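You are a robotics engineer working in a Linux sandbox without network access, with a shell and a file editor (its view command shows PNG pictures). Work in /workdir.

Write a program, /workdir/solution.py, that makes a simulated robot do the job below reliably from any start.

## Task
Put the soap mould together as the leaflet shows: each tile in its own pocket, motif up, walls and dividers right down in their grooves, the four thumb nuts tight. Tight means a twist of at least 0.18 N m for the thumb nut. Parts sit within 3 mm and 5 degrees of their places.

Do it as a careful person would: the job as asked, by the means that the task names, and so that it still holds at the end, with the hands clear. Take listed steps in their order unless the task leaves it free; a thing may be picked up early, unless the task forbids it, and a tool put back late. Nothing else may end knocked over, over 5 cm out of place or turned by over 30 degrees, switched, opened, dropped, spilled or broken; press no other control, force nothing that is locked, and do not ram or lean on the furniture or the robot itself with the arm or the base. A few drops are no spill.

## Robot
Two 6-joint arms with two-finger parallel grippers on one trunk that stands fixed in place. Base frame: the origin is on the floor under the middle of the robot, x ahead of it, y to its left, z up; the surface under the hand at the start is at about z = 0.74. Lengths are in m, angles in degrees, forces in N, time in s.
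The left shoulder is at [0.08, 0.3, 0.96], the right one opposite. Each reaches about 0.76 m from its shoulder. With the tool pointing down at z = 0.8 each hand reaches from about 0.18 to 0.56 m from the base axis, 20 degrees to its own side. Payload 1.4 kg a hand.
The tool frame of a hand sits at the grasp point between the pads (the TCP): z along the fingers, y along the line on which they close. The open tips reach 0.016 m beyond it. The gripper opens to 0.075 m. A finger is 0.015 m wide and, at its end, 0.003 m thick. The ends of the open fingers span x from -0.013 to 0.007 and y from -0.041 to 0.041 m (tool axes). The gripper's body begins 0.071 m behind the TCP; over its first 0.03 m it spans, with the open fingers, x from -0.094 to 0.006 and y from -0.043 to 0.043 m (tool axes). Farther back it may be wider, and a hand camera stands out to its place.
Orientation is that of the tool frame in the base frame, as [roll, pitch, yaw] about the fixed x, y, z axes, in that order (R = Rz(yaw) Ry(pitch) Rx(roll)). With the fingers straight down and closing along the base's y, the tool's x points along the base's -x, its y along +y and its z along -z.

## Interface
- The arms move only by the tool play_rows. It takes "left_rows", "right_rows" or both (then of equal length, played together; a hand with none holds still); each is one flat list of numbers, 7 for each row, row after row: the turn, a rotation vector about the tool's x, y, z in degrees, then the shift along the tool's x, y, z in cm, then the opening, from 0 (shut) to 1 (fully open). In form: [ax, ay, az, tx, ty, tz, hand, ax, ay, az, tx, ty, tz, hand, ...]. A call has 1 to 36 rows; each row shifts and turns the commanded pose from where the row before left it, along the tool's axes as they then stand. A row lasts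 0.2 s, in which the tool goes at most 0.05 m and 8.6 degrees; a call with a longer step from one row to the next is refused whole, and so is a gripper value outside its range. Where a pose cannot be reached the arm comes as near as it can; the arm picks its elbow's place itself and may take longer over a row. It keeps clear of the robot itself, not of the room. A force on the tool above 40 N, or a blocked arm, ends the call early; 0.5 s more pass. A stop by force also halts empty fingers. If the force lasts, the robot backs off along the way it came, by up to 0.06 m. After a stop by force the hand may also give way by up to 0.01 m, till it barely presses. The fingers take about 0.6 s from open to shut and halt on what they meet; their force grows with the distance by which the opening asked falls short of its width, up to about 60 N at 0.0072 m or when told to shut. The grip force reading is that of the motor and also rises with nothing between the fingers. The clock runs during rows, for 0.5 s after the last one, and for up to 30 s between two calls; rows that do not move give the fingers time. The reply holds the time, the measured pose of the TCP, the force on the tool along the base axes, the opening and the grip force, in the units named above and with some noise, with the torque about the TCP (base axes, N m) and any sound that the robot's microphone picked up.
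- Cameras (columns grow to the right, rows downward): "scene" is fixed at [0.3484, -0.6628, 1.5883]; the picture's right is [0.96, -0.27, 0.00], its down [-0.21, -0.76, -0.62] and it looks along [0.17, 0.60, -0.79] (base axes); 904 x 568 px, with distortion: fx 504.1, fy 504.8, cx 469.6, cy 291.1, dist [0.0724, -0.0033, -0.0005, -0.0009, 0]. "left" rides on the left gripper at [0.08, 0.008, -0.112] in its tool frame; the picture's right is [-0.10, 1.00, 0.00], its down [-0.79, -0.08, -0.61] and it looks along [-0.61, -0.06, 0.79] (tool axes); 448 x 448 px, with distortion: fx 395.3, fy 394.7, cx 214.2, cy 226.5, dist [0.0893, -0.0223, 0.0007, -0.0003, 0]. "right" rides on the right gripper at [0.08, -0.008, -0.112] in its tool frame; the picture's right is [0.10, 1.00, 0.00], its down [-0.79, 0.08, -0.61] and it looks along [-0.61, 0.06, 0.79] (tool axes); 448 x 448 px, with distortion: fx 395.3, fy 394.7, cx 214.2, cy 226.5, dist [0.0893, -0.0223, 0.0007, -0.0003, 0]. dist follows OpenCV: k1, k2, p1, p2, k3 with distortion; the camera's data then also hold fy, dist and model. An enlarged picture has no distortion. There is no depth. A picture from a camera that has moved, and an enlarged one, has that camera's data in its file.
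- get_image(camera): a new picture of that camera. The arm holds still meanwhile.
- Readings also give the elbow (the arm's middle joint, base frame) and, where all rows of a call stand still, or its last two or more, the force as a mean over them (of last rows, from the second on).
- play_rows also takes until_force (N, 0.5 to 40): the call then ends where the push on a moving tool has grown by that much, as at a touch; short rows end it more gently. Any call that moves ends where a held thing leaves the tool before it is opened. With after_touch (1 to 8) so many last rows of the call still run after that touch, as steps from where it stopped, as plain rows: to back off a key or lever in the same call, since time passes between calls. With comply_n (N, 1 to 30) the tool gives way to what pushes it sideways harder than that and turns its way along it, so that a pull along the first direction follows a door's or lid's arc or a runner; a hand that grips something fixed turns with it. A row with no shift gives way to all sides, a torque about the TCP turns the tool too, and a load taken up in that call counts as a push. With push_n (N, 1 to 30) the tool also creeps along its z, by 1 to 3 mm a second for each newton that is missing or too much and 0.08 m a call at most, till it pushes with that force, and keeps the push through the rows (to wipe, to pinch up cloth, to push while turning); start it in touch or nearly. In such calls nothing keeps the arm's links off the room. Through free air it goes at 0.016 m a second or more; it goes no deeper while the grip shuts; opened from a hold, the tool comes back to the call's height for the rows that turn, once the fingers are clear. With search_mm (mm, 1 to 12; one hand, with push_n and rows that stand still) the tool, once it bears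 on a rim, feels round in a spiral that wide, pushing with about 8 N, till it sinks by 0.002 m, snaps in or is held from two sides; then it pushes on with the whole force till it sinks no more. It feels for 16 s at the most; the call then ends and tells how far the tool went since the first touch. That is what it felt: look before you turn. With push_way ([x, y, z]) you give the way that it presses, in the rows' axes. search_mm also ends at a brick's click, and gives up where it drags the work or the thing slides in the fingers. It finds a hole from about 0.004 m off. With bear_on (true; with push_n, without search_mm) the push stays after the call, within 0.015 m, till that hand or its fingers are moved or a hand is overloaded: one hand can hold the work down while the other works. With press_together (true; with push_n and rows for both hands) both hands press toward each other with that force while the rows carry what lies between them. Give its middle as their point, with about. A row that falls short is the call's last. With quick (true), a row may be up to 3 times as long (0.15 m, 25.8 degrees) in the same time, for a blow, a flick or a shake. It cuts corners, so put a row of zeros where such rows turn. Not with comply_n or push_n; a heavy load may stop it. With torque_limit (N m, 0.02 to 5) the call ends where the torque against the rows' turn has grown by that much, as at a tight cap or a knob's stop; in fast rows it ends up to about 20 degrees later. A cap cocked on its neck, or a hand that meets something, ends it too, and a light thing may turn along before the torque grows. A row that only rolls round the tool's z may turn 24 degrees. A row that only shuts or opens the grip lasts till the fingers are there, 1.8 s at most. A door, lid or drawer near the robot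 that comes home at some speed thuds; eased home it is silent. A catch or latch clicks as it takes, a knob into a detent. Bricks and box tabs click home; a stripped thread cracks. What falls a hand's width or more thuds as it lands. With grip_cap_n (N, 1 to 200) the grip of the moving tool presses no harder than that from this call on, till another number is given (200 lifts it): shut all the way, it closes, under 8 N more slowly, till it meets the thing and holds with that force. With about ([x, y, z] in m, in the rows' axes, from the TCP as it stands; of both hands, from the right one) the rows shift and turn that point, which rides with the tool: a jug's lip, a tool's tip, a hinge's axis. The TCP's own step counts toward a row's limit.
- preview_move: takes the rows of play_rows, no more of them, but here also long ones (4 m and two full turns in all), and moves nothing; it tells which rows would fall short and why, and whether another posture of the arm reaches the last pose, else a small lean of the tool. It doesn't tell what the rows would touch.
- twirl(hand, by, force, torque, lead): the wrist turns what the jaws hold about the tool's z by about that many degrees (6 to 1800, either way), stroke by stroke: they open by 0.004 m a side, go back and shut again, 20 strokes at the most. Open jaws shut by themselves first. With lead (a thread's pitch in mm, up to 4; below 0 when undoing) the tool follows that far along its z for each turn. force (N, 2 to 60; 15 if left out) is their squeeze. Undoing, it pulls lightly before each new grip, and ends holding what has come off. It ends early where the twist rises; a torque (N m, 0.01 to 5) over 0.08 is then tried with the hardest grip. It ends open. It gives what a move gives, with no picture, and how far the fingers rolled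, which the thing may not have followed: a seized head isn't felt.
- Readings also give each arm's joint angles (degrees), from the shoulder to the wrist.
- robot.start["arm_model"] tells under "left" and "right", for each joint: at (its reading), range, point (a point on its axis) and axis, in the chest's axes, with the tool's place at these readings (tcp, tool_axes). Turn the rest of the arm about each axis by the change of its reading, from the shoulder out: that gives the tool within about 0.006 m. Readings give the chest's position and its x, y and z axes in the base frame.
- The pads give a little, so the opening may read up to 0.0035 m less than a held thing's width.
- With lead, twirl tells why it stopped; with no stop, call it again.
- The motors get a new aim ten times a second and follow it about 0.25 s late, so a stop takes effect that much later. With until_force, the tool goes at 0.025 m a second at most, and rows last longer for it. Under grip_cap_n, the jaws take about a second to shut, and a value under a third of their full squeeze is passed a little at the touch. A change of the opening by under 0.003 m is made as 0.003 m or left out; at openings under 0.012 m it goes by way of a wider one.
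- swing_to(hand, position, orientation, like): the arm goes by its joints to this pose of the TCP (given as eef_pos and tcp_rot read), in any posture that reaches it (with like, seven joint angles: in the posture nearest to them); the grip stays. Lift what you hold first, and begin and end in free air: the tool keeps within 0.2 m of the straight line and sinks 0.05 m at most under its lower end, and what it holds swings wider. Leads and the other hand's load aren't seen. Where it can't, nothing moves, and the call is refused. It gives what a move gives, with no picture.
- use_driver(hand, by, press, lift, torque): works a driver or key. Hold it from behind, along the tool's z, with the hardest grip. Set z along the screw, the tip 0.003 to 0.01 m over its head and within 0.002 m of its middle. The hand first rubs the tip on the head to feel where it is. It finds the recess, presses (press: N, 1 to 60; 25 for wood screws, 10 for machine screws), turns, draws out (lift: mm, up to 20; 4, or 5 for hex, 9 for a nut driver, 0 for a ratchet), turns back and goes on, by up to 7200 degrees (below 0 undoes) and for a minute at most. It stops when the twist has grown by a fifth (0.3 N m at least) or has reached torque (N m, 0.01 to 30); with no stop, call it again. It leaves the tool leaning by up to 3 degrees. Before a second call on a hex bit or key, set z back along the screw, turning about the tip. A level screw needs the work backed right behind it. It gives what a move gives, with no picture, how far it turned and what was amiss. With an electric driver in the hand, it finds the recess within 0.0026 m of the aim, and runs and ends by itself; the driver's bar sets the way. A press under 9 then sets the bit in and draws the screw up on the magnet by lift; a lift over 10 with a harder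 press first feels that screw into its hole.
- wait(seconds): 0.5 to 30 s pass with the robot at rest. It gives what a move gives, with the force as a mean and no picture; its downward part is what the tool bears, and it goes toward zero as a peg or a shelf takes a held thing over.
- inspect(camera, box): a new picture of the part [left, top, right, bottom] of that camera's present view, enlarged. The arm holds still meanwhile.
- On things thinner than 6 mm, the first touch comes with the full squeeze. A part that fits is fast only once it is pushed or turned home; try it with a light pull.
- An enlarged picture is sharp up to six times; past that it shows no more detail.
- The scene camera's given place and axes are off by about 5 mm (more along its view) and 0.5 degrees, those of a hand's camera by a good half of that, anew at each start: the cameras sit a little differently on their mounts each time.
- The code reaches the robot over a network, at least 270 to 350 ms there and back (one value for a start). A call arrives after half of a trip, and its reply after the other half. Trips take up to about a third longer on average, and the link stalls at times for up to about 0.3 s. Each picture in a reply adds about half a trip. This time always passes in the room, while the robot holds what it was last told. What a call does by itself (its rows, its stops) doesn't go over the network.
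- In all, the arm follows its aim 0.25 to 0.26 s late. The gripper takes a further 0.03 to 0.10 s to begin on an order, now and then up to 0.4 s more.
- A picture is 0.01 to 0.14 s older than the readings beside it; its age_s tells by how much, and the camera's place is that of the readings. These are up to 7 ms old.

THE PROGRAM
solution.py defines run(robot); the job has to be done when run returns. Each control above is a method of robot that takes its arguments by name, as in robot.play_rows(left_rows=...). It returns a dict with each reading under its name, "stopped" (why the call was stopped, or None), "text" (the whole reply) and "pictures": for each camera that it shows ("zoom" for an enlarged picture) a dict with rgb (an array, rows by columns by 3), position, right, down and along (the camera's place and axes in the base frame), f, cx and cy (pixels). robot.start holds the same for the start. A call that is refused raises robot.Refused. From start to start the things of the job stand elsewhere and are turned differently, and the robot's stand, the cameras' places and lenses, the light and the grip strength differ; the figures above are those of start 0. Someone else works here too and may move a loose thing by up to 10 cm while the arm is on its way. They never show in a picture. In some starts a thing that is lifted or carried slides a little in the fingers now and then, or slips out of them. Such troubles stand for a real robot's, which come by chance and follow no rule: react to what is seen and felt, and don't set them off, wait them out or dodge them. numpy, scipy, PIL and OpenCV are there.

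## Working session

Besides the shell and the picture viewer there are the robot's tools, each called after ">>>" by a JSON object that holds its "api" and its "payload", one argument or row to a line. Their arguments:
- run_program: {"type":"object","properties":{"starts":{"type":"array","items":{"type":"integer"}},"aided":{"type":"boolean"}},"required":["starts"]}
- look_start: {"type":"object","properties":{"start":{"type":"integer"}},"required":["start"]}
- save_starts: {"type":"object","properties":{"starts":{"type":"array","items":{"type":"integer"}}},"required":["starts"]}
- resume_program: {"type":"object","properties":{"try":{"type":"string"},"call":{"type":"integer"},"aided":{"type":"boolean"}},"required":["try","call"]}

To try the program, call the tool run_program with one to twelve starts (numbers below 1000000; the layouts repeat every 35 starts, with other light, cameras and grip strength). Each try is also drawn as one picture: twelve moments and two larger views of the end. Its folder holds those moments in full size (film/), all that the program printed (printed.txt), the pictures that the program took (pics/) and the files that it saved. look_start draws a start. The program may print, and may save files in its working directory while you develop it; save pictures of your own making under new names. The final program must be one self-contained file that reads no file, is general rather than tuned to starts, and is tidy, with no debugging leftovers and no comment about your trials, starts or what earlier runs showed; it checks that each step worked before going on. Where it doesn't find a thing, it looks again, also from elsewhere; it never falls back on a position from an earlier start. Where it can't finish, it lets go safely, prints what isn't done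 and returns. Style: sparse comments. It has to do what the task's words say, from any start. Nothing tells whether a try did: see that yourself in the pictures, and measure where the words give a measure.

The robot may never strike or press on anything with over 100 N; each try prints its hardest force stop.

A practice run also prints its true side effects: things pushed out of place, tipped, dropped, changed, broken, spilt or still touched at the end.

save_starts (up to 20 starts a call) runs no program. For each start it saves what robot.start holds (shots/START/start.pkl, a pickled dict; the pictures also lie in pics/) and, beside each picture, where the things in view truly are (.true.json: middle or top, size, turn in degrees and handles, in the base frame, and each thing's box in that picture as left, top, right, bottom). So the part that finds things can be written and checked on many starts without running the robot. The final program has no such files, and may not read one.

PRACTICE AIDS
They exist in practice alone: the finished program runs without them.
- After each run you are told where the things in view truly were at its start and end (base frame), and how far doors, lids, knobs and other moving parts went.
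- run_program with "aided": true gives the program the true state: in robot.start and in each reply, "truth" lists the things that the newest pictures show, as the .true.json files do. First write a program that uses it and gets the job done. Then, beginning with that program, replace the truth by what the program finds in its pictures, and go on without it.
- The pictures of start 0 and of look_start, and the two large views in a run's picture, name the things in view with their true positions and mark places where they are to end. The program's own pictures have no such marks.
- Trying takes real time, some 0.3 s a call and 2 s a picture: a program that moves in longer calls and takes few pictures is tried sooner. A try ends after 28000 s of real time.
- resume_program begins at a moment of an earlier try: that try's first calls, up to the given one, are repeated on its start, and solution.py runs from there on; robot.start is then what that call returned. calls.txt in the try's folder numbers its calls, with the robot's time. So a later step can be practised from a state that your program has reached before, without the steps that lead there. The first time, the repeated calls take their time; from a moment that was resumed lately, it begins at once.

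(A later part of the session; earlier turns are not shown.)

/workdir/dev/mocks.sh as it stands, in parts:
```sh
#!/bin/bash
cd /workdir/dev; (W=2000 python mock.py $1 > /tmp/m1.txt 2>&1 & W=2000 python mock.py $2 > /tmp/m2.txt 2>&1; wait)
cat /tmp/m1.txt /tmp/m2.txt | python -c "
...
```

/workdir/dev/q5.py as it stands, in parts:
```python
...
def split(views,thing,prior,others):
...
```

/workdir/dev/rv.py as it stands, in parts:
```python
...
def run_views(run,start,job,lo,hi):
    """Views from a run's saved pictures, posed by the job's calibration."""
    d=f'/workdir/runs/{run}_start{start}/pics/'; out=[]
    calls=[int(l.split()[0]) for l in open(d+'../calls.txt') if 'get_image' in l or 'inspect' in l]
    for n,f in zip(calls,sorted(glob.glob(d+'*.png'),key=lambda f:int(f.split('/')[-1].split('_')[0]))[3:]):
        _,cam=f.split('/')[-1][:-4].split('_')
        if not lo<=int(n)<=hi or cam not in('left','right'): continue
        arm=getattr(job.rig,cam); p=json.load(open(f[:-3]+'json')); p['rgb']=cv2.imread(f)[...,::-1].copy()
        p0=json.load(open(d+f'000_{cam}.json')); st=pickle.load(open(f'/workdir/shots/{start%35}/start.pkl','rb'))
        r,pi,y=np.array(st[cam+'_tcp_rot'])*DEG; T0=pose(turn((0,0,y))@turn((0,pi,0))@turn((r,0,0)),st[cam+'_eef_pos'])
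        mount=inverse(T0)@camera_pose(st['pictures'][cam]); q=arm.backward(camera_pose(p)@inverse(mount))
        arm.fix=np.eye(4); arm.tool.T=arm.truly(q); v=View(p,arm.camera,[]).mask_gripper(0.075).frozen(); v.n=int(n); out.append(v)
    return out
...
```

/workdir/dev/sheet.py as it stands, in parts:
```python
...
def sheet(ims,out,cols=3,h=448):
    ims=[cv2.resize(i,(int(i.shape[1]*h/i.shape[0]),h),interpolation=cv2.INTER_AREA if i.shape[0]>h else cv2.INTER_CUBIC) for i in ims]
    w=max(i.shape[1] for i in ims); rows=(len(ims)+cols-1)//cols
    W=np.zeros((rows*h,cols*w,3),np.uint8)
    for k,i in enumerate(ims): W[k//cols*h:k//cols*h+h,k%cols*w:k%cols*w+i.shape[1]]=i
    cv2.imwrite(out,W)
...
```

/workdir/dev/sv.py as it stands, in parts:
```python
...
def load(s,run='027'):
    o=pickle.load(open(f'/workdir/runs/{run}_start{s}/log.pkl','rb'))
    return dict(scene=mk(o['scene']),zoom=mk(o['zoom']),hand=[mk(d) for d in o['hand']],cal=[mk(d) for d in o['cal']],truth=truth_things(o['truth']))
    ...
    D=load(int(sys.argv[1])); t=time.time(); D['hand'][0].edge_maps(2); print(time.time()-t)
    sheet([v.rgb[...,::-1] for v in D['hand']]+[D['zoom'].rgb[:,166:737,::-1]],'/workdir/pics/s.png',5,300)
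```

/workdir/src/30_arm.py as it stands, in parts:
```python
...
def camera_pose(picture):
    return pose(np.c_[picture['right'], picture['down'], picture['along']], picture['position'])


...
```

View /workdir/runs/041_start91/film.png

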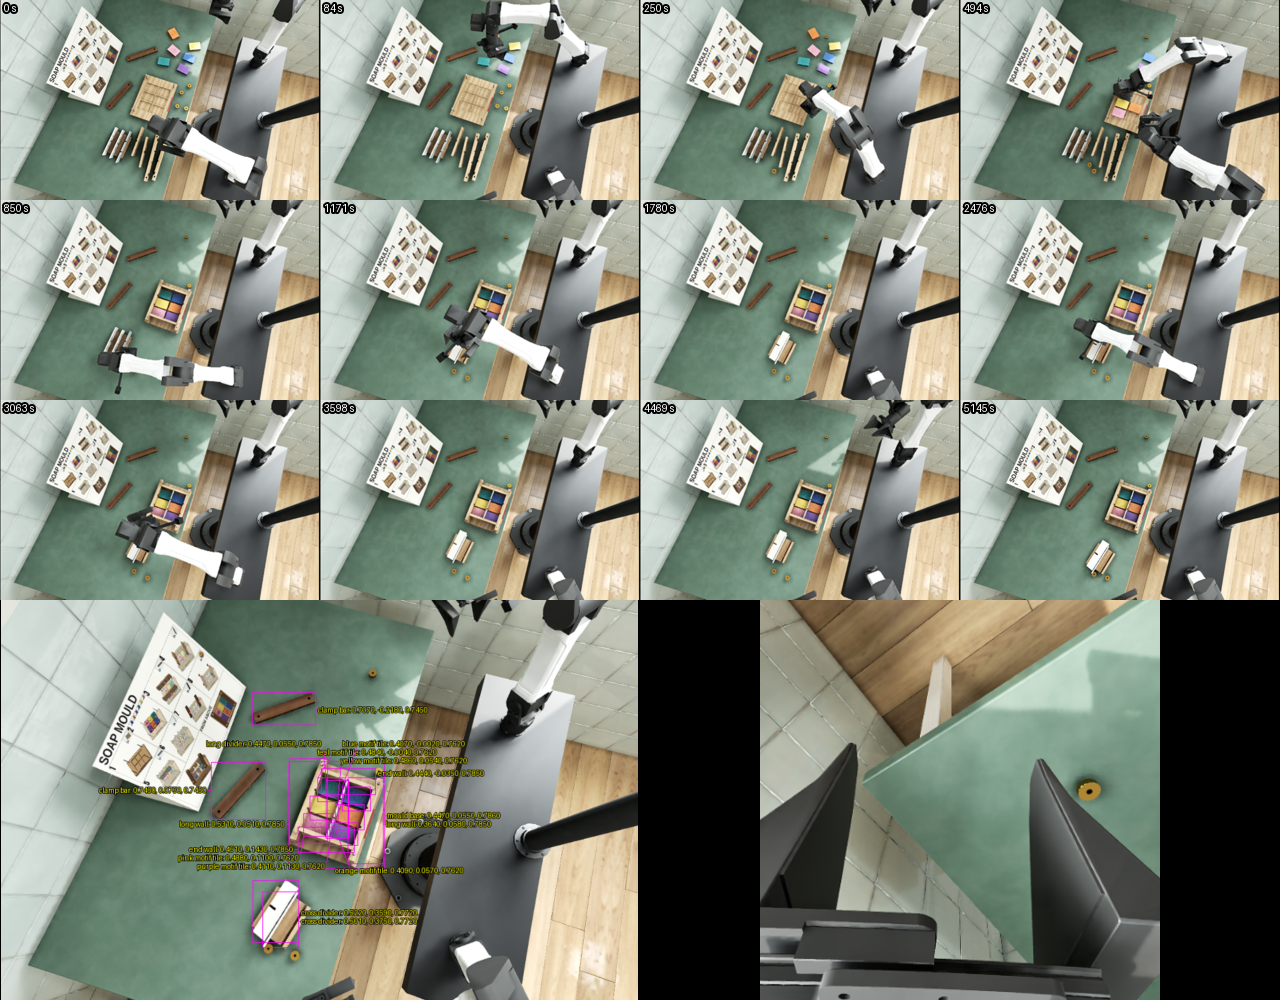

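```bash
cd /workdir && cat > dev/near.py <<'EOF'
# near.py run start x y z from to [n] : crops of the hand pictures around a point (from/to = call numbers)
import sys,glob,json,cv2,numpy as np,os
sys.path.insert(0,'/workdir/dev'); from sheet import sheet
run,start=sys.argv[1:3]; p=np.array(list(map(float,sys.argv[3:6]))); a,b=map(int,sys.argv[6:8]); n=int(sys.argv[8]) if len(sys.argv)>8 else 8
R=float(os.environ.get('R',0.05)); out=[]; d=f'/workdir/runs/{run}_start{start}/'
calls=[int(l.split()[0]) for l in open(d+'calls.txt') if 'get_image' in l or 'inspect' in l]
files=sorted(glob.glob(d+'pics/*.json'),key=lambda f:int(f.split('/')[-1].split('_')[0]))[3:]
for k,f in zip(calls[len(calls)-len(files):] if len(files)<len(calls) else calls,files):
    if not a<=k<=b: continue
    j=json.load(open(f)); d=p-np.array(j['position']); z=d@j['along']
    if z<0.05: continue
    u,v=j['cx']+j['f']*(d@j['right'])/z,j['cy']+j['f']*(d@j['down'])/z
    if 40<u<408 and 40<v<330: out.append((z,k,f,u,v,j['f']*R/z))
ims=[]
for z,k,f,u,v,r in sorted(sorted(out)[:n],key=lambda o:o[1]):
    i=cv2.getRectSubPix(cv2.imread(f[:-5]+'.png'),(int(2*r),int(2*r)),(u,v)); i=cv2.resize(i,(300,300),interpolation=cv2.INTER_CUBIC); cv2.putText(i,str(k)+f[:-5].split('_')[-1][0],(4,14),0,.45,(0,255,255)); ims.append(i)
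sheet(ims,'/workdir/pics/s.png',4,300)
EOF
R=0.11 python dev/near.py 041 91 0.51 0.30 0.77 617 708 8; python - <<'EOF'
import cv2,numpy as np
a=cv2.imread('/workdir/pics/s.png'); import glob
b=np.hstack([cv2.resize(cv2.imread(f),(300,300)) for f in ['/workdir/runs/041_start91/fits/0554_sight.jpg','/workdir/runs/041_start91/fits/0556_sight.jpg','/workdir/runs/041_start91/fits/0610_sight.jpg','/workdir/runs/041_start91/fits/0712_sight.jpg']])
cv2.imwrite('/workdir/pics/s.png',np.vstack([a[:,:1200],b]))
EOF
```

```text
(no output)
```

View /workdir/pics/s.png

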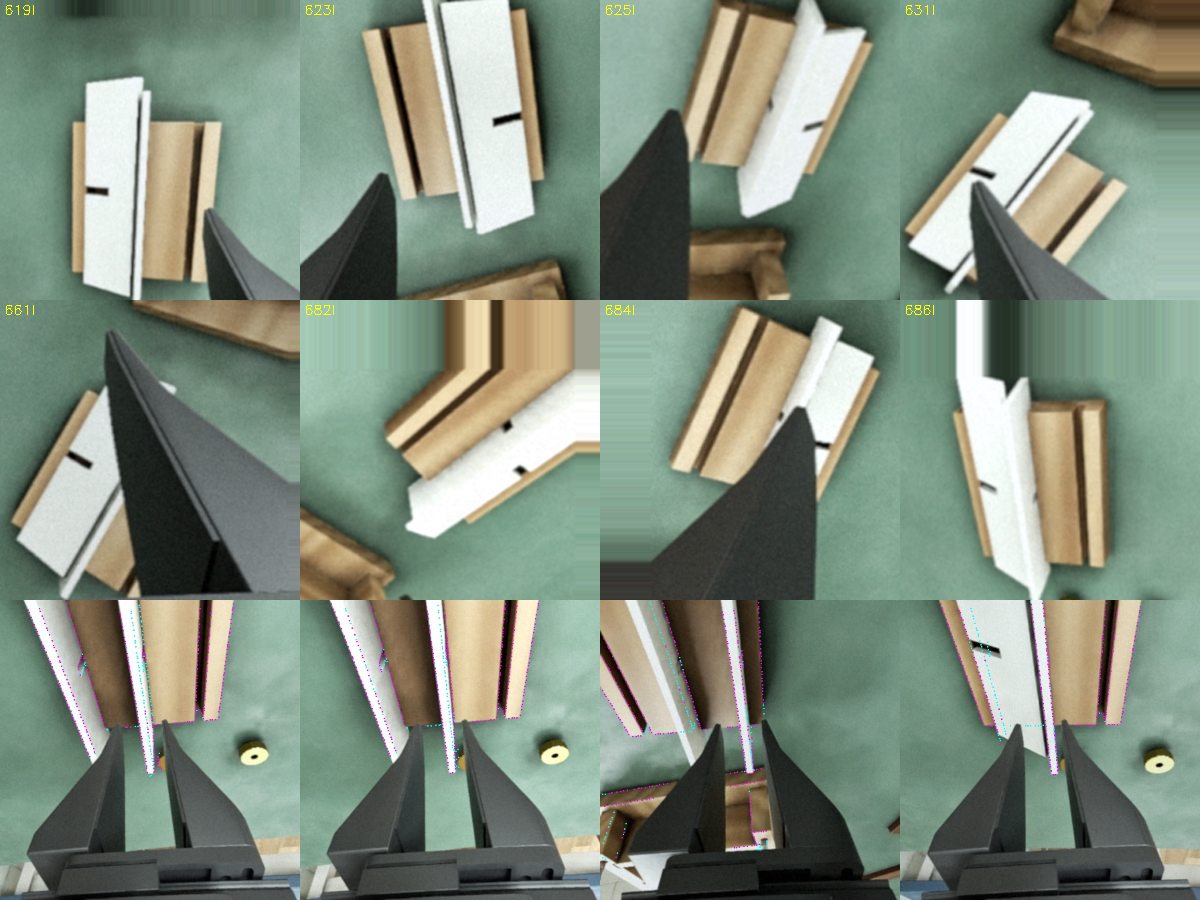

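```bash
cd /workdir
cat src/20_vision.py
```

```text
# ---------------------------------------------------------------- fitting shapes to pictures

# Sections of a finger: height, back and front along the tool's x, and thickness, in mm.
FINGER = np.array([(15.5, -5, 6.5, 2.4), (8, -12, 6.5, 3.8), (0, -20, 6.5, 5.3), (-13, -33, 6.5, 8), (-22, -44, 6.5, 12),
                   (-37, -66, 6.5, 19), (-47, -96, 6.5, 26), (-60, -96, 6.5, 28)]) * MM
DIRECTIONS = 12


def corners(box):
    return np.array(list(itertools.product(*box)))


class View:
    """A picture, the frame of the camera that took it, and what hides the scene in it."""

    def __init__(self, picture, camera, screens=(), doubt=spread(1.3, 0.22)):
        self.rgb, self.camera, self.screens = picture['rgb'], camera, [DECK, *screens]
        self.f = np.array([picture['f'], picture.get('fy', picture['f'])])
        self.centre = np.array([picture['cx'], picture['cy']])
        self.dist = picture.get('dist')
        self.size = np.array(self.rgb.shape[1::-1])
        self.free = np.ones(self.rgb.shape[:2], np.uint8)
        tone = cv2.GaussianBlur(100 * np.log(self.rgb + np.float32(60)), (0, 0), 0.8)
        self.slopes = [cv2.Sobel(tone, cv2.CV_32F, *d, scale=16).astype(np.int16) for d in ((1, 0), (0, 1))]
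        self.lines, self.doubt = None, doubt

    def frozen(self):
        self.camera = Node(self.camera.world)
        return self

    def pixels(self, X):
        x = X[..., :2] / np.maximum(X[..., 2:], 1e-3)
        if self.dist is not None:
            k1, k2, p1, p2 = self.dist[:4]
            r = np.minimum((x * x).sum(-1, keepdims=True), 2.0)
            x = x * (1 + k1 * r + k2 * r * r + 2 * x @ np.array([[p2], [p1]])) + r * (p2, p1)
        return x * self.f + self.centre

    def project(self, points):
        return self.pixels(apply(inverse(self.camera.world), points))

    def on_plane(self, uv, height):
        x = (uv - self.centre) / self.f
        for _ in range(4):
            x = x + (uv - self.pixels(np.c_[x, np.ones(len(x))])) / self.f
        C = self.camera.world
        rays = np.c_[x, np.ones(len(x))] @ C[:3, :3].T
        return C[:2, 3] + rays[:, :2] * (height - C[2, 3]) / np.minimum(rays[:, 2:], -1e-3)

    def inside(self, uv, border=3):
        within = ((uv > border) & (uv < self.size - 1 - border)).all(-1)
        i = np.clip(np.round(uv), 0, self.size - 1).astype(int)
        return within & (self.free[i[..., 1], i[..., 0]] > 0)

    def mask_gripper(self, opening, margin=1.2 * MM):
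        hulls = [corners([(-0.096, -0.001), (-0.06, 0.06), (-0.085, -0.059)])]
        for side in (1, -1):
            rings = [[(x, side * (opening / 2 + y), z) for x in (back, front) for y in (0, thick)]
                     for z, back, front, thick in FINGER]
            hulls += [np.array(a + b) for a, b in zip(rings, rings[1:])]
        for hull in hulls:
            uv = self.pixels(apply(inverse(self.camera.T), hull))
            cv2.fillConvexPoly(self.free, cv2.convexHull(np.clip(uv, -9999, 9999).astype(np.int32)), 0)
        size = 2 * int(margin / 0.14 * self.f[0]) + 3
        self.free = cv2.erode(self.free, np.ones((size, size), np.uint8))
        return self

    @functools.lru_cache(maxsize=14)
    def edge_maps(self, blur):
        """How much of an edge there is near each pixel (in hundredths), for each direction, less the local average."""
        gx, gy = (g / np.float32(128) for g in self.slopes)
        xx, yy, xy = (np.einsum('ijk,ijk->ij', a, b) for a, b in ((gx, gx), (gy, gy), (gx, gy)))
        strength = np.sqrt(xx + yy)
        bins = (np.arctan2(2 * xy, xx - yy) * (DIRECTIONS / 2 / np.pi)) % DIRECTIONS
        ridge = np.maximum(strength - cv2.blur(strength, (7, 7)), 0)
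        ridge *= self.free / (ridge + 1.5) * (100 * math.hypot(blur, 0.8))
        maps = np.zeros((DIRECTIONS, *(self.size[::-1] + 2)), np.int16)
        for k in range(DIRECTIONS):
            layer = ridge * np.clip(abs(abs(bins - k) - DIRECTIONS / 2) - (DIRECTIONS / 2 - 1.4), 0, 1)
            maps[k, 1:-1, 1:-1] = cv2.GaussianBlur(layer, (0, 0), blur) - cv2.blur(layer, (25, 25))
        return np.clip(maps, -127, 127).astype(np.int8)


class Edges:
    """The points on some things' edges that a view should show."""

    def __init__(self, view, things, others, spacing):
        self.view = view
        eye, to_camera = view.camera.world[:3, 3], inverse(view.camera.world)
        solids = [(inverse(t.world), t.shape) for t in {*things, *others, *view.screens}]
        rows, owner = [np.zeros((0, 7))], []
        for k, thing in enumerate(things):
            W = thing.world
            local_eye = apply(inverse(W), eye)
            S = thing.shape.samples(local_eye)
            X = apply(to_camera @ W, S[:, :3])
            sight = unit(local_eye - S[:, :3])
            scale = view.f[0] / np.maximum(X[:, 2], 1e-3)
            across = np.cross(S[:, 3:6], sight)
            along = np.linalg.norm(across, axis=1) * scale
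            facing = np.c_[(S[:, 6:9] * sight).sum(1), (S[:, 9:12] * sight).sum(1)]
            keep = (X[:, 2] > 0.03) & (S[:, 16] < S[:, 17] * along / spacing) & (S[:, 15] * along > 1.2)
            keep &= (facing.max(1) > -0.1) & view.inside(view.pixels(X))
            S, facing, scale = S[keep], facing[keep], scale[keep]
            narrow = ((facing > 0) & (facing * S[:, 12:14] * scale[:, None] < 3) & (S[:, 12:14] < 0.09)).any(1)
            probe = apply(W, S[:, :3] + 0.25 * MM * (S[:, 6:9] + S[:, 9:12]))
            seen = probe[:, 2] > TABLE - 0.02
            for to_local, solid in solids:
                local, origin = apply(to_local, probe), apply(to_local, eye)
                near = np.flatnonzero(seen & blocked(origin, local, solid.hull))
                seen[near[blocked(origin, local[near], solid.boxes)]] = False
            weight = S[:, 14] * np.where(narrow, 0.25, 1)
            rows.append(np.c_[S[:, :6], weight][seen])
            owner += [k] * int(seen.sum())
        rows = np.vstack(rows)
        self.things, self.owner = things, np.array(owner, int)
        self.local, self.tangent, self.weight = rows[:, :3], rows[:, 3:6], rows[:, 6]

    def locate(self, priors):
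        """Their pixels, their normals in the picture, and how the pixels move with the free frames."""
        view, C = self.view, self.view.camera.world
        W = np.array([t.world for t in self.things])[self.owner]
        X = np.einsum('nij,nj->ni', W[:, :3, :3], self.local) + W[:, :3, 3]
        Xc = apply(inverse(C), X)
        self.uv = view.pixels(Xc)
        lens = np.zeros((len(X), 2, 3))
        lens[:, 0, 0] = lens[:, 1, 1] = 1
        lens[:, :, 2] = -Xc[:, :2] / Xc[:, 2:]
        lens = (lens * (view.f[0] / Xc[:, 2, None, None])) @ C[:3, :3].T
        t = unit(np.einsum('nij,njk,nk->ni', lens, W[:, :3, :3], self.tangent))
        self.normal = np.c_[-t[:, 1], t[:, 0]]
        blocks = []
        for node, root in priors.items():
            sign = np.array([node in t.chain() for t in self.things])[self.owner] - 1.0 * (node in view.camera.chain())
            N = node.world
            motion = np.concatenate([lens, np.cross((X - N[:3, 3])[:, None], lens)], 2)
            blocks.append(sign[:, None, None] * (motion @ (np.kron(np.eye(2), N[:3, :3]) @ root)))
        self.jacobian = np.concatenate(blocks, 2) if blocks else np.zeros((len(X), 2, 0))
        return self

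    def score(self, steps, blur):
        maps = self.view.edge_maps(blur)
        pick = slice(None, None, 1 + len(self.uv) * len(steps) // 1000000)
        layer = np.round(np.arctan2(self.normal[pick, 1], self.normal[pick, 0]) / np.pi * DIRECTIONS).astype(int)
        J, steps = self.jacobian[pick].astype(np.float32), steps.astype(np.float32)
        u, v = (np.clip(self.uv[pick, i, None].astype(np.float32) + 1.5 + J[:, i] @ steps.T, 0, self.view.size[i] + 1)
                .astype(np.int32) for i in (0, 1))
        return (self.weight[pick] * pick.step / 100).astype(np.float32) @ maps[layer[:, None] % DIRECTIONS, v, u]

    def measure(self, reach):
        """The offset of the picture's edge from each point along its normal, and how clear that edge is."""
        s = np.arange(-reach - 1, reach + 1.1, 0.5)
        grid = (self.uv[:, None] + self.normal[:, None] * s[:, None]).astype(np.float32)
        gx, gy = (cv2.remap(g, grid[..., 0], grid[..., 1], cv2.INTER_CUBIC) / 128 for g in self.view.slopes)
        nx, ny = self.normal.T[:, :, None, None]
        across, along = (np.linalg.norm(g, axis=2) for g in (gx * nx + gy * ny, gy * nx - gx * ny))
        a, b, c = across[:, :-2], across[:, 1:-1], across[:, 2:]
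        clear = np.clip(b - 1.5 * along[:, 1:-1] - 0.5 * across.min(1, keepdims=True), 0, None)
        clear = clear / (clear + 2.5) * ((b >= a) & (b > c))
        i = np.arange(len(b)), (clear * np.exp(-0.5 * (s[1:-1] / reach) ** 2 * 2)).argmax(1)
        self.offset = s[1:-1][i[1]] + 0.25 * np.clip((a[i] - c[i]) / np.minimum(a[i] - 2 * b[i] + c[i], -1e-6), -2, 2)
        self.clear = clear[i] * self.view.inside(self.uv + self.normal * self.offset[:, None], 2)
        return self


class Fit:
    """Moves the frames in priors (frame: spread, or a root of its covariance) so that the things match the views."""

    def __init__(self, views, things, priors, others=(), spacing=5.0):
        self.views, self.things, self.others, self.spacing = views, list(things), list(others), spacing
        self.priors = {n: np.diag(p)[:, p > 0] if p.ndim == 1 else p for n, p in priors.items()}
        ends = np.cumsum([0] + [p.shape[1] for p in self.priors.values()])
        self.slices = {n: slice(a, b) for n, a, b in zip(self.priors, ends, ends[1:])}
        self.start = {n: n.T.copy() for n in self.priors}
        self.x = np.zeros(ends[-1])
        self.covariance = np.eye(len(self.x))
        self.edges = []

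    def put(self, x):
        self.x = x
        for node, root in self.priors.items():
            node.T = self.start[node] @ from_twist(root @ x[self.slices[node]])

    def undo(self):
        self.put(0 * self.x)

    def collect(self, things=None, views=None):
        edges = [Edges(view, things or self.things, self.things + self.others, self.spacing) for view in views or self.views]
        self.edges = [e for e in edges if len(e.owner)]

    def search(self, nodes=None, things=None, count=4000):
        """Tries poses from all over the prior, and closes in on the best of them."""
        nodes = nodes or list(self.priors)
        self.collect(things, [view for view in self.views if {*nodes} & {*view.camera.chain()}] if len(nodes) == 1 else None)
        if not self.edges:
            return self
        free = np.zeros(len(self.x), bool)
        for node in nodes:
            free[self.slices[node]] = True
        J = np.vstack([e.locate(self.priors).jacobian.reshape(-1, len(free)) for e in self.edges])[:, free]
        power, axes = np.linalg.eigh(2 * J.T @ J / len(J))
        reach = np.sqrt(np.maximum(power, 1e-9))
        tries = RNG.normal(size=(count, free.sum())) * 1.2 @ axes.T - self.x[free]
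        tries[0] = 0
        for blur, keep in ((4.0, 60), (4.0, 40), (2.0, 25), (2.0, 15), (1.0, 8), (1.0, 1))[2 * (reach.max() < 5):]:
            steps = np.zeros((len(tries), len(free)))
            steps[:, free] = tries
            value = sum(e.score(steps, blur) for e in self.edges) - 0.5 * ((self.x + steps) ** 2).sum(1)
            best, open_ = [], np.ones(len(tries), bool)
            while open_.any() and len(best) < keep:
                best.append(tries[np.where(open_, value, -np.inf).argmax()])
                open_ &= np.linalg.norm((tries - best[-1]) @ axes * reach, axis=1) > 0.5 * blur
            jitter = RNG.normal(size=(len(best), 1500 // len(best), free.sum())) * np.minimum(0.45 * blur / reach, 0.6)
            jitter[:, 0] = 0
            tries = (np.array(best)[:, None] + jitter @ axes.T).reshape(-1, free.sum())
        x = self.x.copy()
        x[free] += best[0]
        self.put(x)
        return self

    def refine(self, reaches=(3.0, 2.0, 1.5)):
        self.collect()
        for reach in reaches if self.edges else ():
            J = np.vstack([np.einsum('ni,nik->nk', e.locate(self.priors).normal, e.jacobian) for e in self.edges])
            offset = np.concatenate([e.measure(reach).offset for e in self.edges])
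            trust = np.concatenate([e.weight * e.clear for e in self.edges]) / 0.6 ** 2
            step = np.zeros(len(self.x))
            for _ in range(4):
                w = trust / (1 + ((offset - J @ step) / (0.35 * reach)) ** 2) ** 2
                H = J.T @ (J * w[:, None]) + np.eye(len(step))
                step = np.linalg.solve(H, J.T @ (w * offset) - self.x)
            self.covariance = np.linalg.inv(H)
            self.put(self.x + step)
        for e in self.edges:
            e.locate({}).measure(1.5)
        return self

    def support(self, *things):
        """The share of the expected edge points (of these things) that the pictures bear out, and their number."""
        found = total = 0.0
        for e in self.edges:
            w = e.weight * np.array([not things or t in things for t in e.things])[e.owner]
            found += w @ (np.minimum(e.clear / 0.4, 1) * np.exp(-0.5 * (e.offset / 0.8) ** 2))
            total += w.sum()
        return found / max(total, 1e-9), total

    def error(self, node):
        root, s = self.priors[node], self.slices[node]
        return root @ self.covariance[s, s] @ root.T
```

```bash
cd /workdir && sed -n 1,330p src/40_plan.py
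```

```text
# ---------------------------------------------------------------- planning

def grid(*ranges, step):
    axes = [np.linspace(a, b, int(np.ceil((b - a) / step)) + 1) for a, b in ranges]
    return np.array(list(itertools.product(*axes)))


def hull_points(box, step, margin):
    points = grid(*box, step=step)
    points = points[(abs(points[:, :, None] - np.array(box)) < 1e-9).any((1, 2))]
    return np.c_[points, np.full(len(points), margin)]


def gripper_points():
    """Points on a finger and on the rest of the hand, each with the room that it needs."""
    finger = []
    for z in np.r_[15.5:0:-3, -2:-61:-5.5] * MM:
        back, front, thick = (np.interp(-z, -FINGER[:, 0], FINGER[:, i]) for i in (1, 2, 3))
        room = np.interp(z, (-0.04, 0, 0.012), (0.003, 0.001, 0.0005))
        finger += [(x, y, z, room) for x, y in grid((back, front), (0, thick), step=0.0065) if y in (0, thick) or x in (back, front)]
    body = [hull_points([(-0.095, 0.006), (-0.048, 0.048), (-0.1, -0.06)], 0.014, 0.008),
            hull_points([(0.073, 0.097), (-0.02, 0.02), (-0.133, -0.109)], 0.013, 0.008),
            [(x, 0, -0.132, 0.012) for x in (0.0, 0.02, 0.04, 0.06)],
            [(-0.044, 0, z, 0.045) for z in (-0.12, -0.15, -0.18, -0.21)]]
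    return np.array(finger), np.vstack(body)


FINGER_POINTS, BODY_POINTS = gripper_points()
OUTER_POINTS = BODY_POINTS[(abs(BODY_POINTS[:, 1]) > 0.047) | (BODY_POINTS[:, 0] > 0.09) | (BODY_POINTS[:, 3] > 0.01)].astype(np.float32)
PART_POINTS = {kind: hull_points(s.hull[0], 0.007 if kind != 'base' else 0.02, 0) for kind, s in SHAPES.items() if s.size.any()}
LIMB_POINTS = {kind: np.vstack([hull_points(box, 0.035, 0)[:, :3] for box in SHAPES[kind].boxes])
               for kind in ('upper arm', 'forearm', 'wrist', 'hand', 'finger')}


def hand_points(opening, held=None):
    finger = FINGER_POINTS + (0, opening / 2, 0, 0)
    clouds = [finger, finger * (1, -1, 1, 1), BODY_POINTS]
    if held:
        clouds.append(np.c_[apply(held.T, PART_POINTS[held.kind][:, :3]), PART_POINTS[held.kind][:, 3]])
    return np.vstack(clouds)


def box_distance(points, boxes):
    d = np.maximum(boxes[:, :, 0] - points[:, None], points[:, None] - boxes[:, :, 1])
    return (np.linalg.norm(np.maximum(d, 0), axis=2) + np.minimum(d.max(2), 0)).min(1)


def clearance(T, cloud, things, enough=0.012, table=True):
    """The least room to spare between the points of a cloud at this pose and the things, the deck or the table."""
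    points, need = apply(T, cloud[:, :3]), cloud[:, 3]
    least = min(enough, (points[:, 2] - need).min() - TABLE) if table else enough
    low, high = (points - need[:, None]).min(0), (points + need[:, None]).max(0)
    for thing in [DECK, *things]:
        W, hull = thing.world, thing.shape.hull
        middle, half = apply(W, hull[0].mean(1)), abs(W[:3, :3]) @ np.ptp(hull[0], axis=1) / 2
        if np.maximum(low - middle - half, middle - half - high).max() < least:
            local = (points - W[:3, 3]) @ W[:3, :3]
            near = box_distance(local, hull) - need < least
            if near.any():
                least = min(least, (box_distance(local[near], thing.shape.boxes) - need[near]).min())
    return least


def apart(some, others):
    """The least room between the limbs of two arms."""
    return min(box_distance(apply(inverse(b.world) @ a.world, LIMB_POINTS[a.kind]), b.shape.boxes).min() for a in some for b in others)


def in_sight(eye, points, things):
    hidden = [blocked(apply(inverse(t.world), eye), apply(inverse(t.world), points), t.shape.boxes) for t in [DECK, *things]]
    return ~np.any(hidden, 0)


def viewpoints(arm, target, distances, slopes=(25, 85), count=3000):
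    """Postures from which the hand's camera sees the target over the fingers, with the directions that it looks in."""
    azimuth, slope, roll = RNG.uniform((-np.pi, slopes[0] * DEG, -np.pi), (np.pi, slopes[1] * DEG, np.pi), (count, 3)).T
    ways = np.c_[np.cos(azimuth) * np.cos(slope), np.sin(azimuth) * np.cos(slope), -np.sin(slope)]
    level = unit(np.cross(ways, UP))
    right = level * np.cos(roll)[:, None] + np.cross(ways, level) * np.sin(roll)[:, None]
    C = np.tile(np.eye(4), (count, 1, 1))
    C[:, :3] = np.stack([right, np.cross(ways, right), ways, target - ways * RNG.uniform(*distances, (count, 1))], -1)
    poses = C @ pose(turn((-0.2, 0, 0))) @ inverse(arm.camera.T)
    postures = arm.solve(poses)
    good = (arm.ease(postures) > 4 * DEG) & (poses[:, 0, 3] > 0.22) & (poses[:, 2, 2] < -0.3)
    return postures[good], ways[good]


def overlooks(arm, targets, distances):
    """Postures for looking at any of the targets from well above everything."""
    postures = viewpoints(arm, RNG.choice(targets, 12000), distances, (40, 88), 12000)[0]
    poses = arm.truly(postures)
    extremes = poses @ np.array([(0, 0, 0.016, 1), (0.1, 0, -0.11, 1), (-0.096, 0, -0.047, 1), (-0.044, 0, -0.2, 1)]).T
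    x, y, z = np.moveaxis(extremes[:, :3], 1, 0)
    return postures[(z.min(1) > TABLE + 0.135) & (x.max(1) < 0.64) & (abs(y * arm.side - 0.21).max(1) < 0.38) & (poses[:, 0, 3] > 0.24)]


CELLS = grid((0.2, 0.9), (-0.66, 0.66), (TABLE + 0.01,) * 2, step=0.03)
CELLS = CELLS[np.hypot(CELLS[:, 0] - 0.06, abs(CELLS[:, 1]) - 0.3) < 0.85]


def coverage(cameras):
    """How well each hand camera's pose sees each cell of the table."""
    rows = []
    for C in cameras:
        x, y, z = apply(inverse(C), CELLS).T
        inside = (abs(x) < 0.5 * z) & (y > -0.52 * z) & (y < z * np.where(abs(x) < 0.2 * z, 0.3, -0.12))
        sight = C[:3, 3] - CELLS
        rows.append(np.minimum(0.4 * sight[:, 2] / (sight ** 2).sum(1), 1) * inside * in_sight(C[:3, 3], CELLS, []))
    return np.array(rows).reshape(-1, len(CELLS))


def lifted(arm, q, height, aside=0j):
    """A posture with the tool at least that high and that far aside, leaning outwards as far as the reach asks for."""
    T = arm.truly(q)
    if T[2, 3] >= height and not aside:
        return q
    T[:3, 3] += aside.real, aside.imag, max(height - T[2, 3], 0)
    across = np.cross(unit((T[:3, 3] - arm.foot) * (1, 1, 0)), UP)
    leans = np.r_[0:60:3, -3:-30:-3] * DEG
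    postures = arm.solve([about(T[:3, 3], across * lean) @ T for lean in leans])
    return postures[(np.minimum(arm.ease(postures), min(arm.ease(q), 3 * DEG)) - 0.02 * abs(leans)).argmax()]


def lookout(arm, T):
    """A pose near this one that the arm reaches, and from which the robot's deck does not hide what is under the hand."""
    spot, out = np.r_[T[0, 3] - 0.03, T[1, 3], TABLE], unit((T[:3, 3] - arm.foot) * (1, 1, 0))
    leans = [np.array([0, a, 0]) for a in range(0, 31, 5)] + [np.cross(out, UP) * a for a in (2, 4, 7, 10)]
    poses = np.array([about(T[:3, 3], lean * DEG) @ T for lean in sorted(leans, key=np.linalg.norm)])
    for pose_, ease in zip(poses, arm.ease(arm.solve(poses))):
        if ease > 0 and in_sight((pose_ @ arm.camera.T)[:3, 3], spot[None], [])[0]:
            return pose_
    return T


def route(arm, goal, things):
    """Postures that lead to the goal over everything; what is carried stays low, if need be by a detour."""
    cloud, ends = hand_points(max(arm.asked, arm.opening), arm.held), arm.truly(np.array([arm.q, goal]))
    rooms, best = [clearance(T, cloud, things) for T in ends], (np.inf, None)
    detours = np.r_[0, np.outer((0.05, 0.1), np.exp(1j * np.pi / 4 * np.arange(8))).ravel()[:16 * bool(arm.held)]]
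    for height, aside in itertools.product((0.05, 0.065, 0.08, 0.1, 0.125, 0.15, 0.18, 0.21, 0.25), detours):
        cost = least = height + 0.25 * abs(aside)
        if least < best[0]:
            up, down = (lifted(arm, q, TABLE + height) for q in (arm.q, goal))
            middle = lifted(arm, (up + down) / 2, 0, aside)
            x, y = arm.truly(middle)[:2, 3]
            if aside and (arm.ease(middle) < 0 or not 0.24 < x < 0.6 or abs(y) > 0.52):
                continue
            way = [arm.q, up, middle, down, goal]
            fine = [np.linspace(a, b, int(abs(b - a) @ (0.5, 0.5, 0.4, 0.3, 0.3, 0.2) / 0.012) + 2) for a, b in zip(way, way[1:])]
            for T in RNG.permutation(arm.truly(np.vstack(fine))):
                wanted = min(0.015, *(room + 0.25 * gap(T, end)[0] - 0.002 for room, end in zip(rooms, ends)))
                cost = max(cost, least + (20 if arm.held else 80) * (wanted - clearance(T, cloud, things, 0.015)))
                if cost > best[0]:
                    break
            else:
                best = cost, [q for q, last in zip(way[1:], way) if abs(q - last).max() > 1e-6]
    return best[1]


# ---------------------------------------------------------------- taking parts and giving them to their places

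# For each kind: the fingertips' height over its underside, their places along it, and how far the tool may lean across it.
GRIPS = {'tile': (7, (0, 8, 16), 0), 'long wall': (29, (0, 14, 45, 60), 24), 'end wall': (31, (0, 15, 30), 20),
         'long divider': (33, (0, 14, 45), 4), 'cross divider': (33, (18, 32, 45), 4), 'bar': (2, (0, 15, 30, 50), 0),
         'nut': (3.2, (0,), 0)}
# How far a part travels straight down into its place.
ENTRY = {'tile': 0.0054, 'long wall': 0.071, 'end wall': 0.05, 'long divider': 0.05, 'cross divider': 0.05, 'bar': 0.021,
         'nut': 0.0046}
HOVER = 0.03
TIPS = corners([(-0.005, 0.0065), (-0.0024, 0.0024), (0.0155, 0.0155)])


def tip_pose(yaw, tilt, point, depth=0.0):
    """The tool's pose with the fingers, that far up from their tips, over a point and their lowest corner at its height."""
    T = downward(yaw, tilt)
    T[:3, 3] = np.array(point) - np.r_[apply(T, TIPS.mean(0) - UP * depth)[:2], apply(T, TIPS)[:, 2].min()]
    return T


def nut_rest(incline):
    """A nut's pose over the origin when its axis leans by this angle."""
    T = pose(turn((incline, 0, 0)))
    return inverse(stance(Thing('nut', T))[0]) @ T


def stance(thing):
    """The frame under the middle of a thing as it lies, and its size in that frame."""
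    W, size = thing.world, thing.shape.size
    if thing.kind == 'nut':
        heights = W[2, 3] + W[2, 2] * NUT_RIMS[:, 1] + np.outer((-1, 1), NUT_RIMS[:, 0]) * np.hypot(*W[2, :2])
        return flat(*apply(W, NUT_HEAD)[:2], heights.min(), yaw_of(W)), np.r_[size[:2], np.ptp(heights)]
    up = 1 if abs(W[2, 1]) > abs(W[2, 2]) else 2
    z = W[:3, up] * np.sign(W[2, up])
    return pose(np.c_[W[:3, 0], np.cross(z, W[:3, 0]), z], apply(W, UP * size[2] / 2) - z * size[up] / 2), size[[0, 3 - up, up]]


def upright(thing):
    return thing.world[2, 2] > 0.71


@functools.lru_cache(maxsize=None)
def grasps_of(kind, height, fallen):
    """Poses of the tool in the frame under a part, and how bad each is."""
    places = sorted({side * place for place in GRIPS[kind][1] for side in (1, -1)})
    yaws, tilts = (0, 180), range(-25, 46, 5)
    if kind == 'nut':
        yaws, tilts = (range(0, 360, 30), range(-40, 46, 5)) if fallen else (range(0, 360, 20), range(-15, 36, 10))
    options = list(itertools.product(yaws, tilts, places))
    depth, scale = 0.006 * (kind == 'nut'), 8 if kind == 'tile' else 25
    poses = [tip_pose(yaw * DEG, tilt * DEG, (place * MM, 0, height * MM), depth) for yaw, tilt, place in options]
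    return np.array(poses), np.array([((tilt - 5) / 20) ** 2 + (place / scale) ** 2 for _, tilt, place in options])


def off_deck(poses, margin):
    """Whether the hand stays that far from the front of the robot's deck at these poses."""
    front, top = apply(DECK.world, DECK.shape.boxes[0, :, 1])[::2]
    good = np.ones(poses.shape[:-2], bool)
    near = poses[..., 0, 3] < front + 0.24
    x, z = np.moveaxis(poses[near][:, ::2, :3].astype(np.float32) @ OUTER_POINTS[:, :3].T + poses[near][:, ::2, 3:], 1, 0)
    good[near] = (np.maximum(x - front, z - top) - OUTER_POINTS[:, 3]).min(1, initial=1) > margin
    return good


def strain(arm, poses, rise, slack=0.0):
    """How awkward it is for the arm to be at these poses and that much above them."""
    q = arm.solve(np.array([poses, raised(poses, rise)]))
    ease = arm.ease(q).min(0)
    good = (ease > -slack) & off_deck(poses, -0.1 * slack) & off_deck(arm.forward(q[0]), -0.004 - 0.1 * slack)
    stretch = np.maximum(STRAIGHTEST + 14 * DEG - q[..., 2].min(0), 0) / (4.5 * DEG)
    return np.where(good, (np.maximum(20 * DEG - ease, 0) / (10 * DEG)) ** 2 + stretch ** 2 + ((q[0, ..., 4] - np.pi / 2) / 0.9) ** 2, np.inf)


def whim(part, count=None):
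    """Random costs that vary the ways to handle a part after several attempts."""
    return RNG.random(count) * np.clip(part.handled - 2, 0, 4)


def leaning(W, grasps, lean):
    return W @ about(UP * 0.04, (lean, 0, 0)) @ grasps


class Plan:
    def __init__(self, arm, part, attitude, grasp, lean, width, opening, goal, least, cost):
        self.arm, self.part, self.attitude, self.grasp, self.lean = arm, part, attitude, grasp, lean
        self.width, self.opening, self.goal, self.least, self.cost = width, opening, goal, least, cost

    def pick(self):
        return leaning(self.part.world, self.grasp, self.lean)


def plans(arm, part, things, goals=None, entry=0.0, at=None, offered=False):
    """Ways to take a part, where it lies or as it is offered upright, and to put it at one of the goals; the likeliest first."""
    lying = Thing(part.kind, np.eye(4) if offered else part.world if at is None else at)
    F, (_, width, height) = stance(lying)
    tips, _, most = GRIPS[part.kind]
    if not upright(lying):
        tips, most = np.interp(height / MM, *(((15, 20), (1.2, 5)) if part.kind == 'nut' else ((5, 18, 50), (1, 6, 33)))), 0
    grasps, cost = grasps_of(part.kind, round(tips, 1), not upright(lying))
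    grasps = inverse(lying.world) @ F @ grasps
    widths = np.where((abs(grasps[:, 2, 1]) > 0.5) & (part.kind == 'nut'), part.shape.size[2], width)
    cost = np.where(abs(grasps[:, 2, 1] * grasps[:, :2, 1].T).max(0) > 0.15, np.inf, cost + whim(part, len(cost)))
    others = [t for t in things if t is not part]
    leans = np.arange(-most, most + 1, 4) * DEG if not offered else np.zeros(1)
    poses = np.array([leaning(lying.world, grasps, lean) for lean in leans])
    total = (cost + (leans[:, None] / (7 * DEG)) ** 2 + (0 if offered else strain(arm, poses, HOVER)))[None]
    if goals is not None and total.min() < np.inf:
        ends = np.array(goals)[:, None] @ grasps
        fair, further = (abs(ends[..., 2, 1]) < 0.15) & (ends[..., 2, 2] < -0.66), np.full(ends.shape[:2], np.inf)
        further[fair] = strain(arm, ends[fair], entry + 0.008)
        total = total + further[:, None]

    @functools.lru_cache(maxsize=None)
    def take(l, g):
        options = []
        for spare in np.array([0.018, 0.011, 0.006]) if not offered else ():
            opening = min(widths[g] + spare + 0.02 * abs(leans[l]), WIDEST)
            cloud = hand_points(opening)
            if clearance(poses[l, g], hand_points(opening + 0.02), [lying], table=False) < 0.001 or clearance(poses[l, g], cloud, []) < 0:
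                break
            options.append((min(clearance(poses[l, g], cloud, others, table=False), spare / 2 - 0.0005), opening))
            if options[-1][0] > 0.005:
                break
        return (1, min(widths[g] + 0.022, WIDEST)) if offered else max(options, default=(-1, 0))

    @functools.lru_cache(maxsize=None)
    def give(k, g):
        cloud = hand_points(widths[g] + 0.003)
        return 1 if goals is None else clearance(ends[k, g], cloud, others, table=False) * (clearance(ends[k, g], cloud, []) > -0.0005)

    for k, l, g in zip(*np.unravel_index(np.argsort(total, None)[:np.isfinite(total).sum()], total.shape)):
        room, opening = take(l, g)
        if room > 0.0003 and give(k, g) > 0:
            crowding = (max(0.005 - room, 0) / 0.002) ** 2 + (max(0.003 - give(k, g), 0) / 0.0015) ** 2
            yield Plan(arm, part, lying.world[:3, :3], grasps[g], leans[l], widths[g], opening, goals and goals[k],
                       total[k, l, g], total[k, l, g] + crowding)
        if take.cache_info().misses + give.cache_info().misses > 1200:
            return


def plan(*arguments, **options):
    """The best of those ways, or None."""
    best = None
    for way in plans(*arguments, **options):
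        if best and way.least > best.cost - 0.3:
            break
        best = way if not best or way.cost < best.cost else best
    return best


def handover(giver, taker, part, things, goals, entry):
    """A way for one hand to take a part as it lies, one for the other hand to take it over, and the part's pose meanwhile."""
    gives = list(itertools.islice(plans(giver, part, things), 40))
    takes = list(itertools.islice(plans(taker, part, things, goals, entry, offered=True), 60)) if gives else []
    meetings = np.array([pose(turn(unit(RNG.normal(size=3)) * np.pi * RNG.random() ** 0.4), p) @ shift(z=-part.shape.size[2] / 2)
                         for p in RNG.uniform((0.32, -0.12, TABLE + 0.17), (0.52, 0.12, TABLE + 0.3), (2500, 3))])

    @functools.lru_cache(maxsize=None)
    def ease(way):
        return way.arm.ease(way.arm.solve([meetings @ way.grasp, meetings @ way.grasp @ shift(z=-0.05)])).min(0)

    tried = 0
    for give, take in sorted(itertools.product(gives, takes), key=lambda pair: pair[0].cost + pair[1].cost):
        hand = hand_things(give.grasp, give.width) + hand_things(give.grasp, give.opening)
        if min(clearance(shift(z=9) @ take.grasp, hand_points(w), [Thing(t.kind, shift(z=9) @ t.T) for t in hand])
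               for w in (take.width, take.opening)) < 0.003:
            continue
        both = np.minimum(ease(give), ease(take))
        for i in np.argsort(-both)[:20]:
            if both[i] > 8 * DEG and all(
                    clearance(meetings[i] @ a.grasp, hand_points(a.opening), things + b.arm.limbs(b.arm.solve(meetings[i] @ b.grasp))) > 0.01
```

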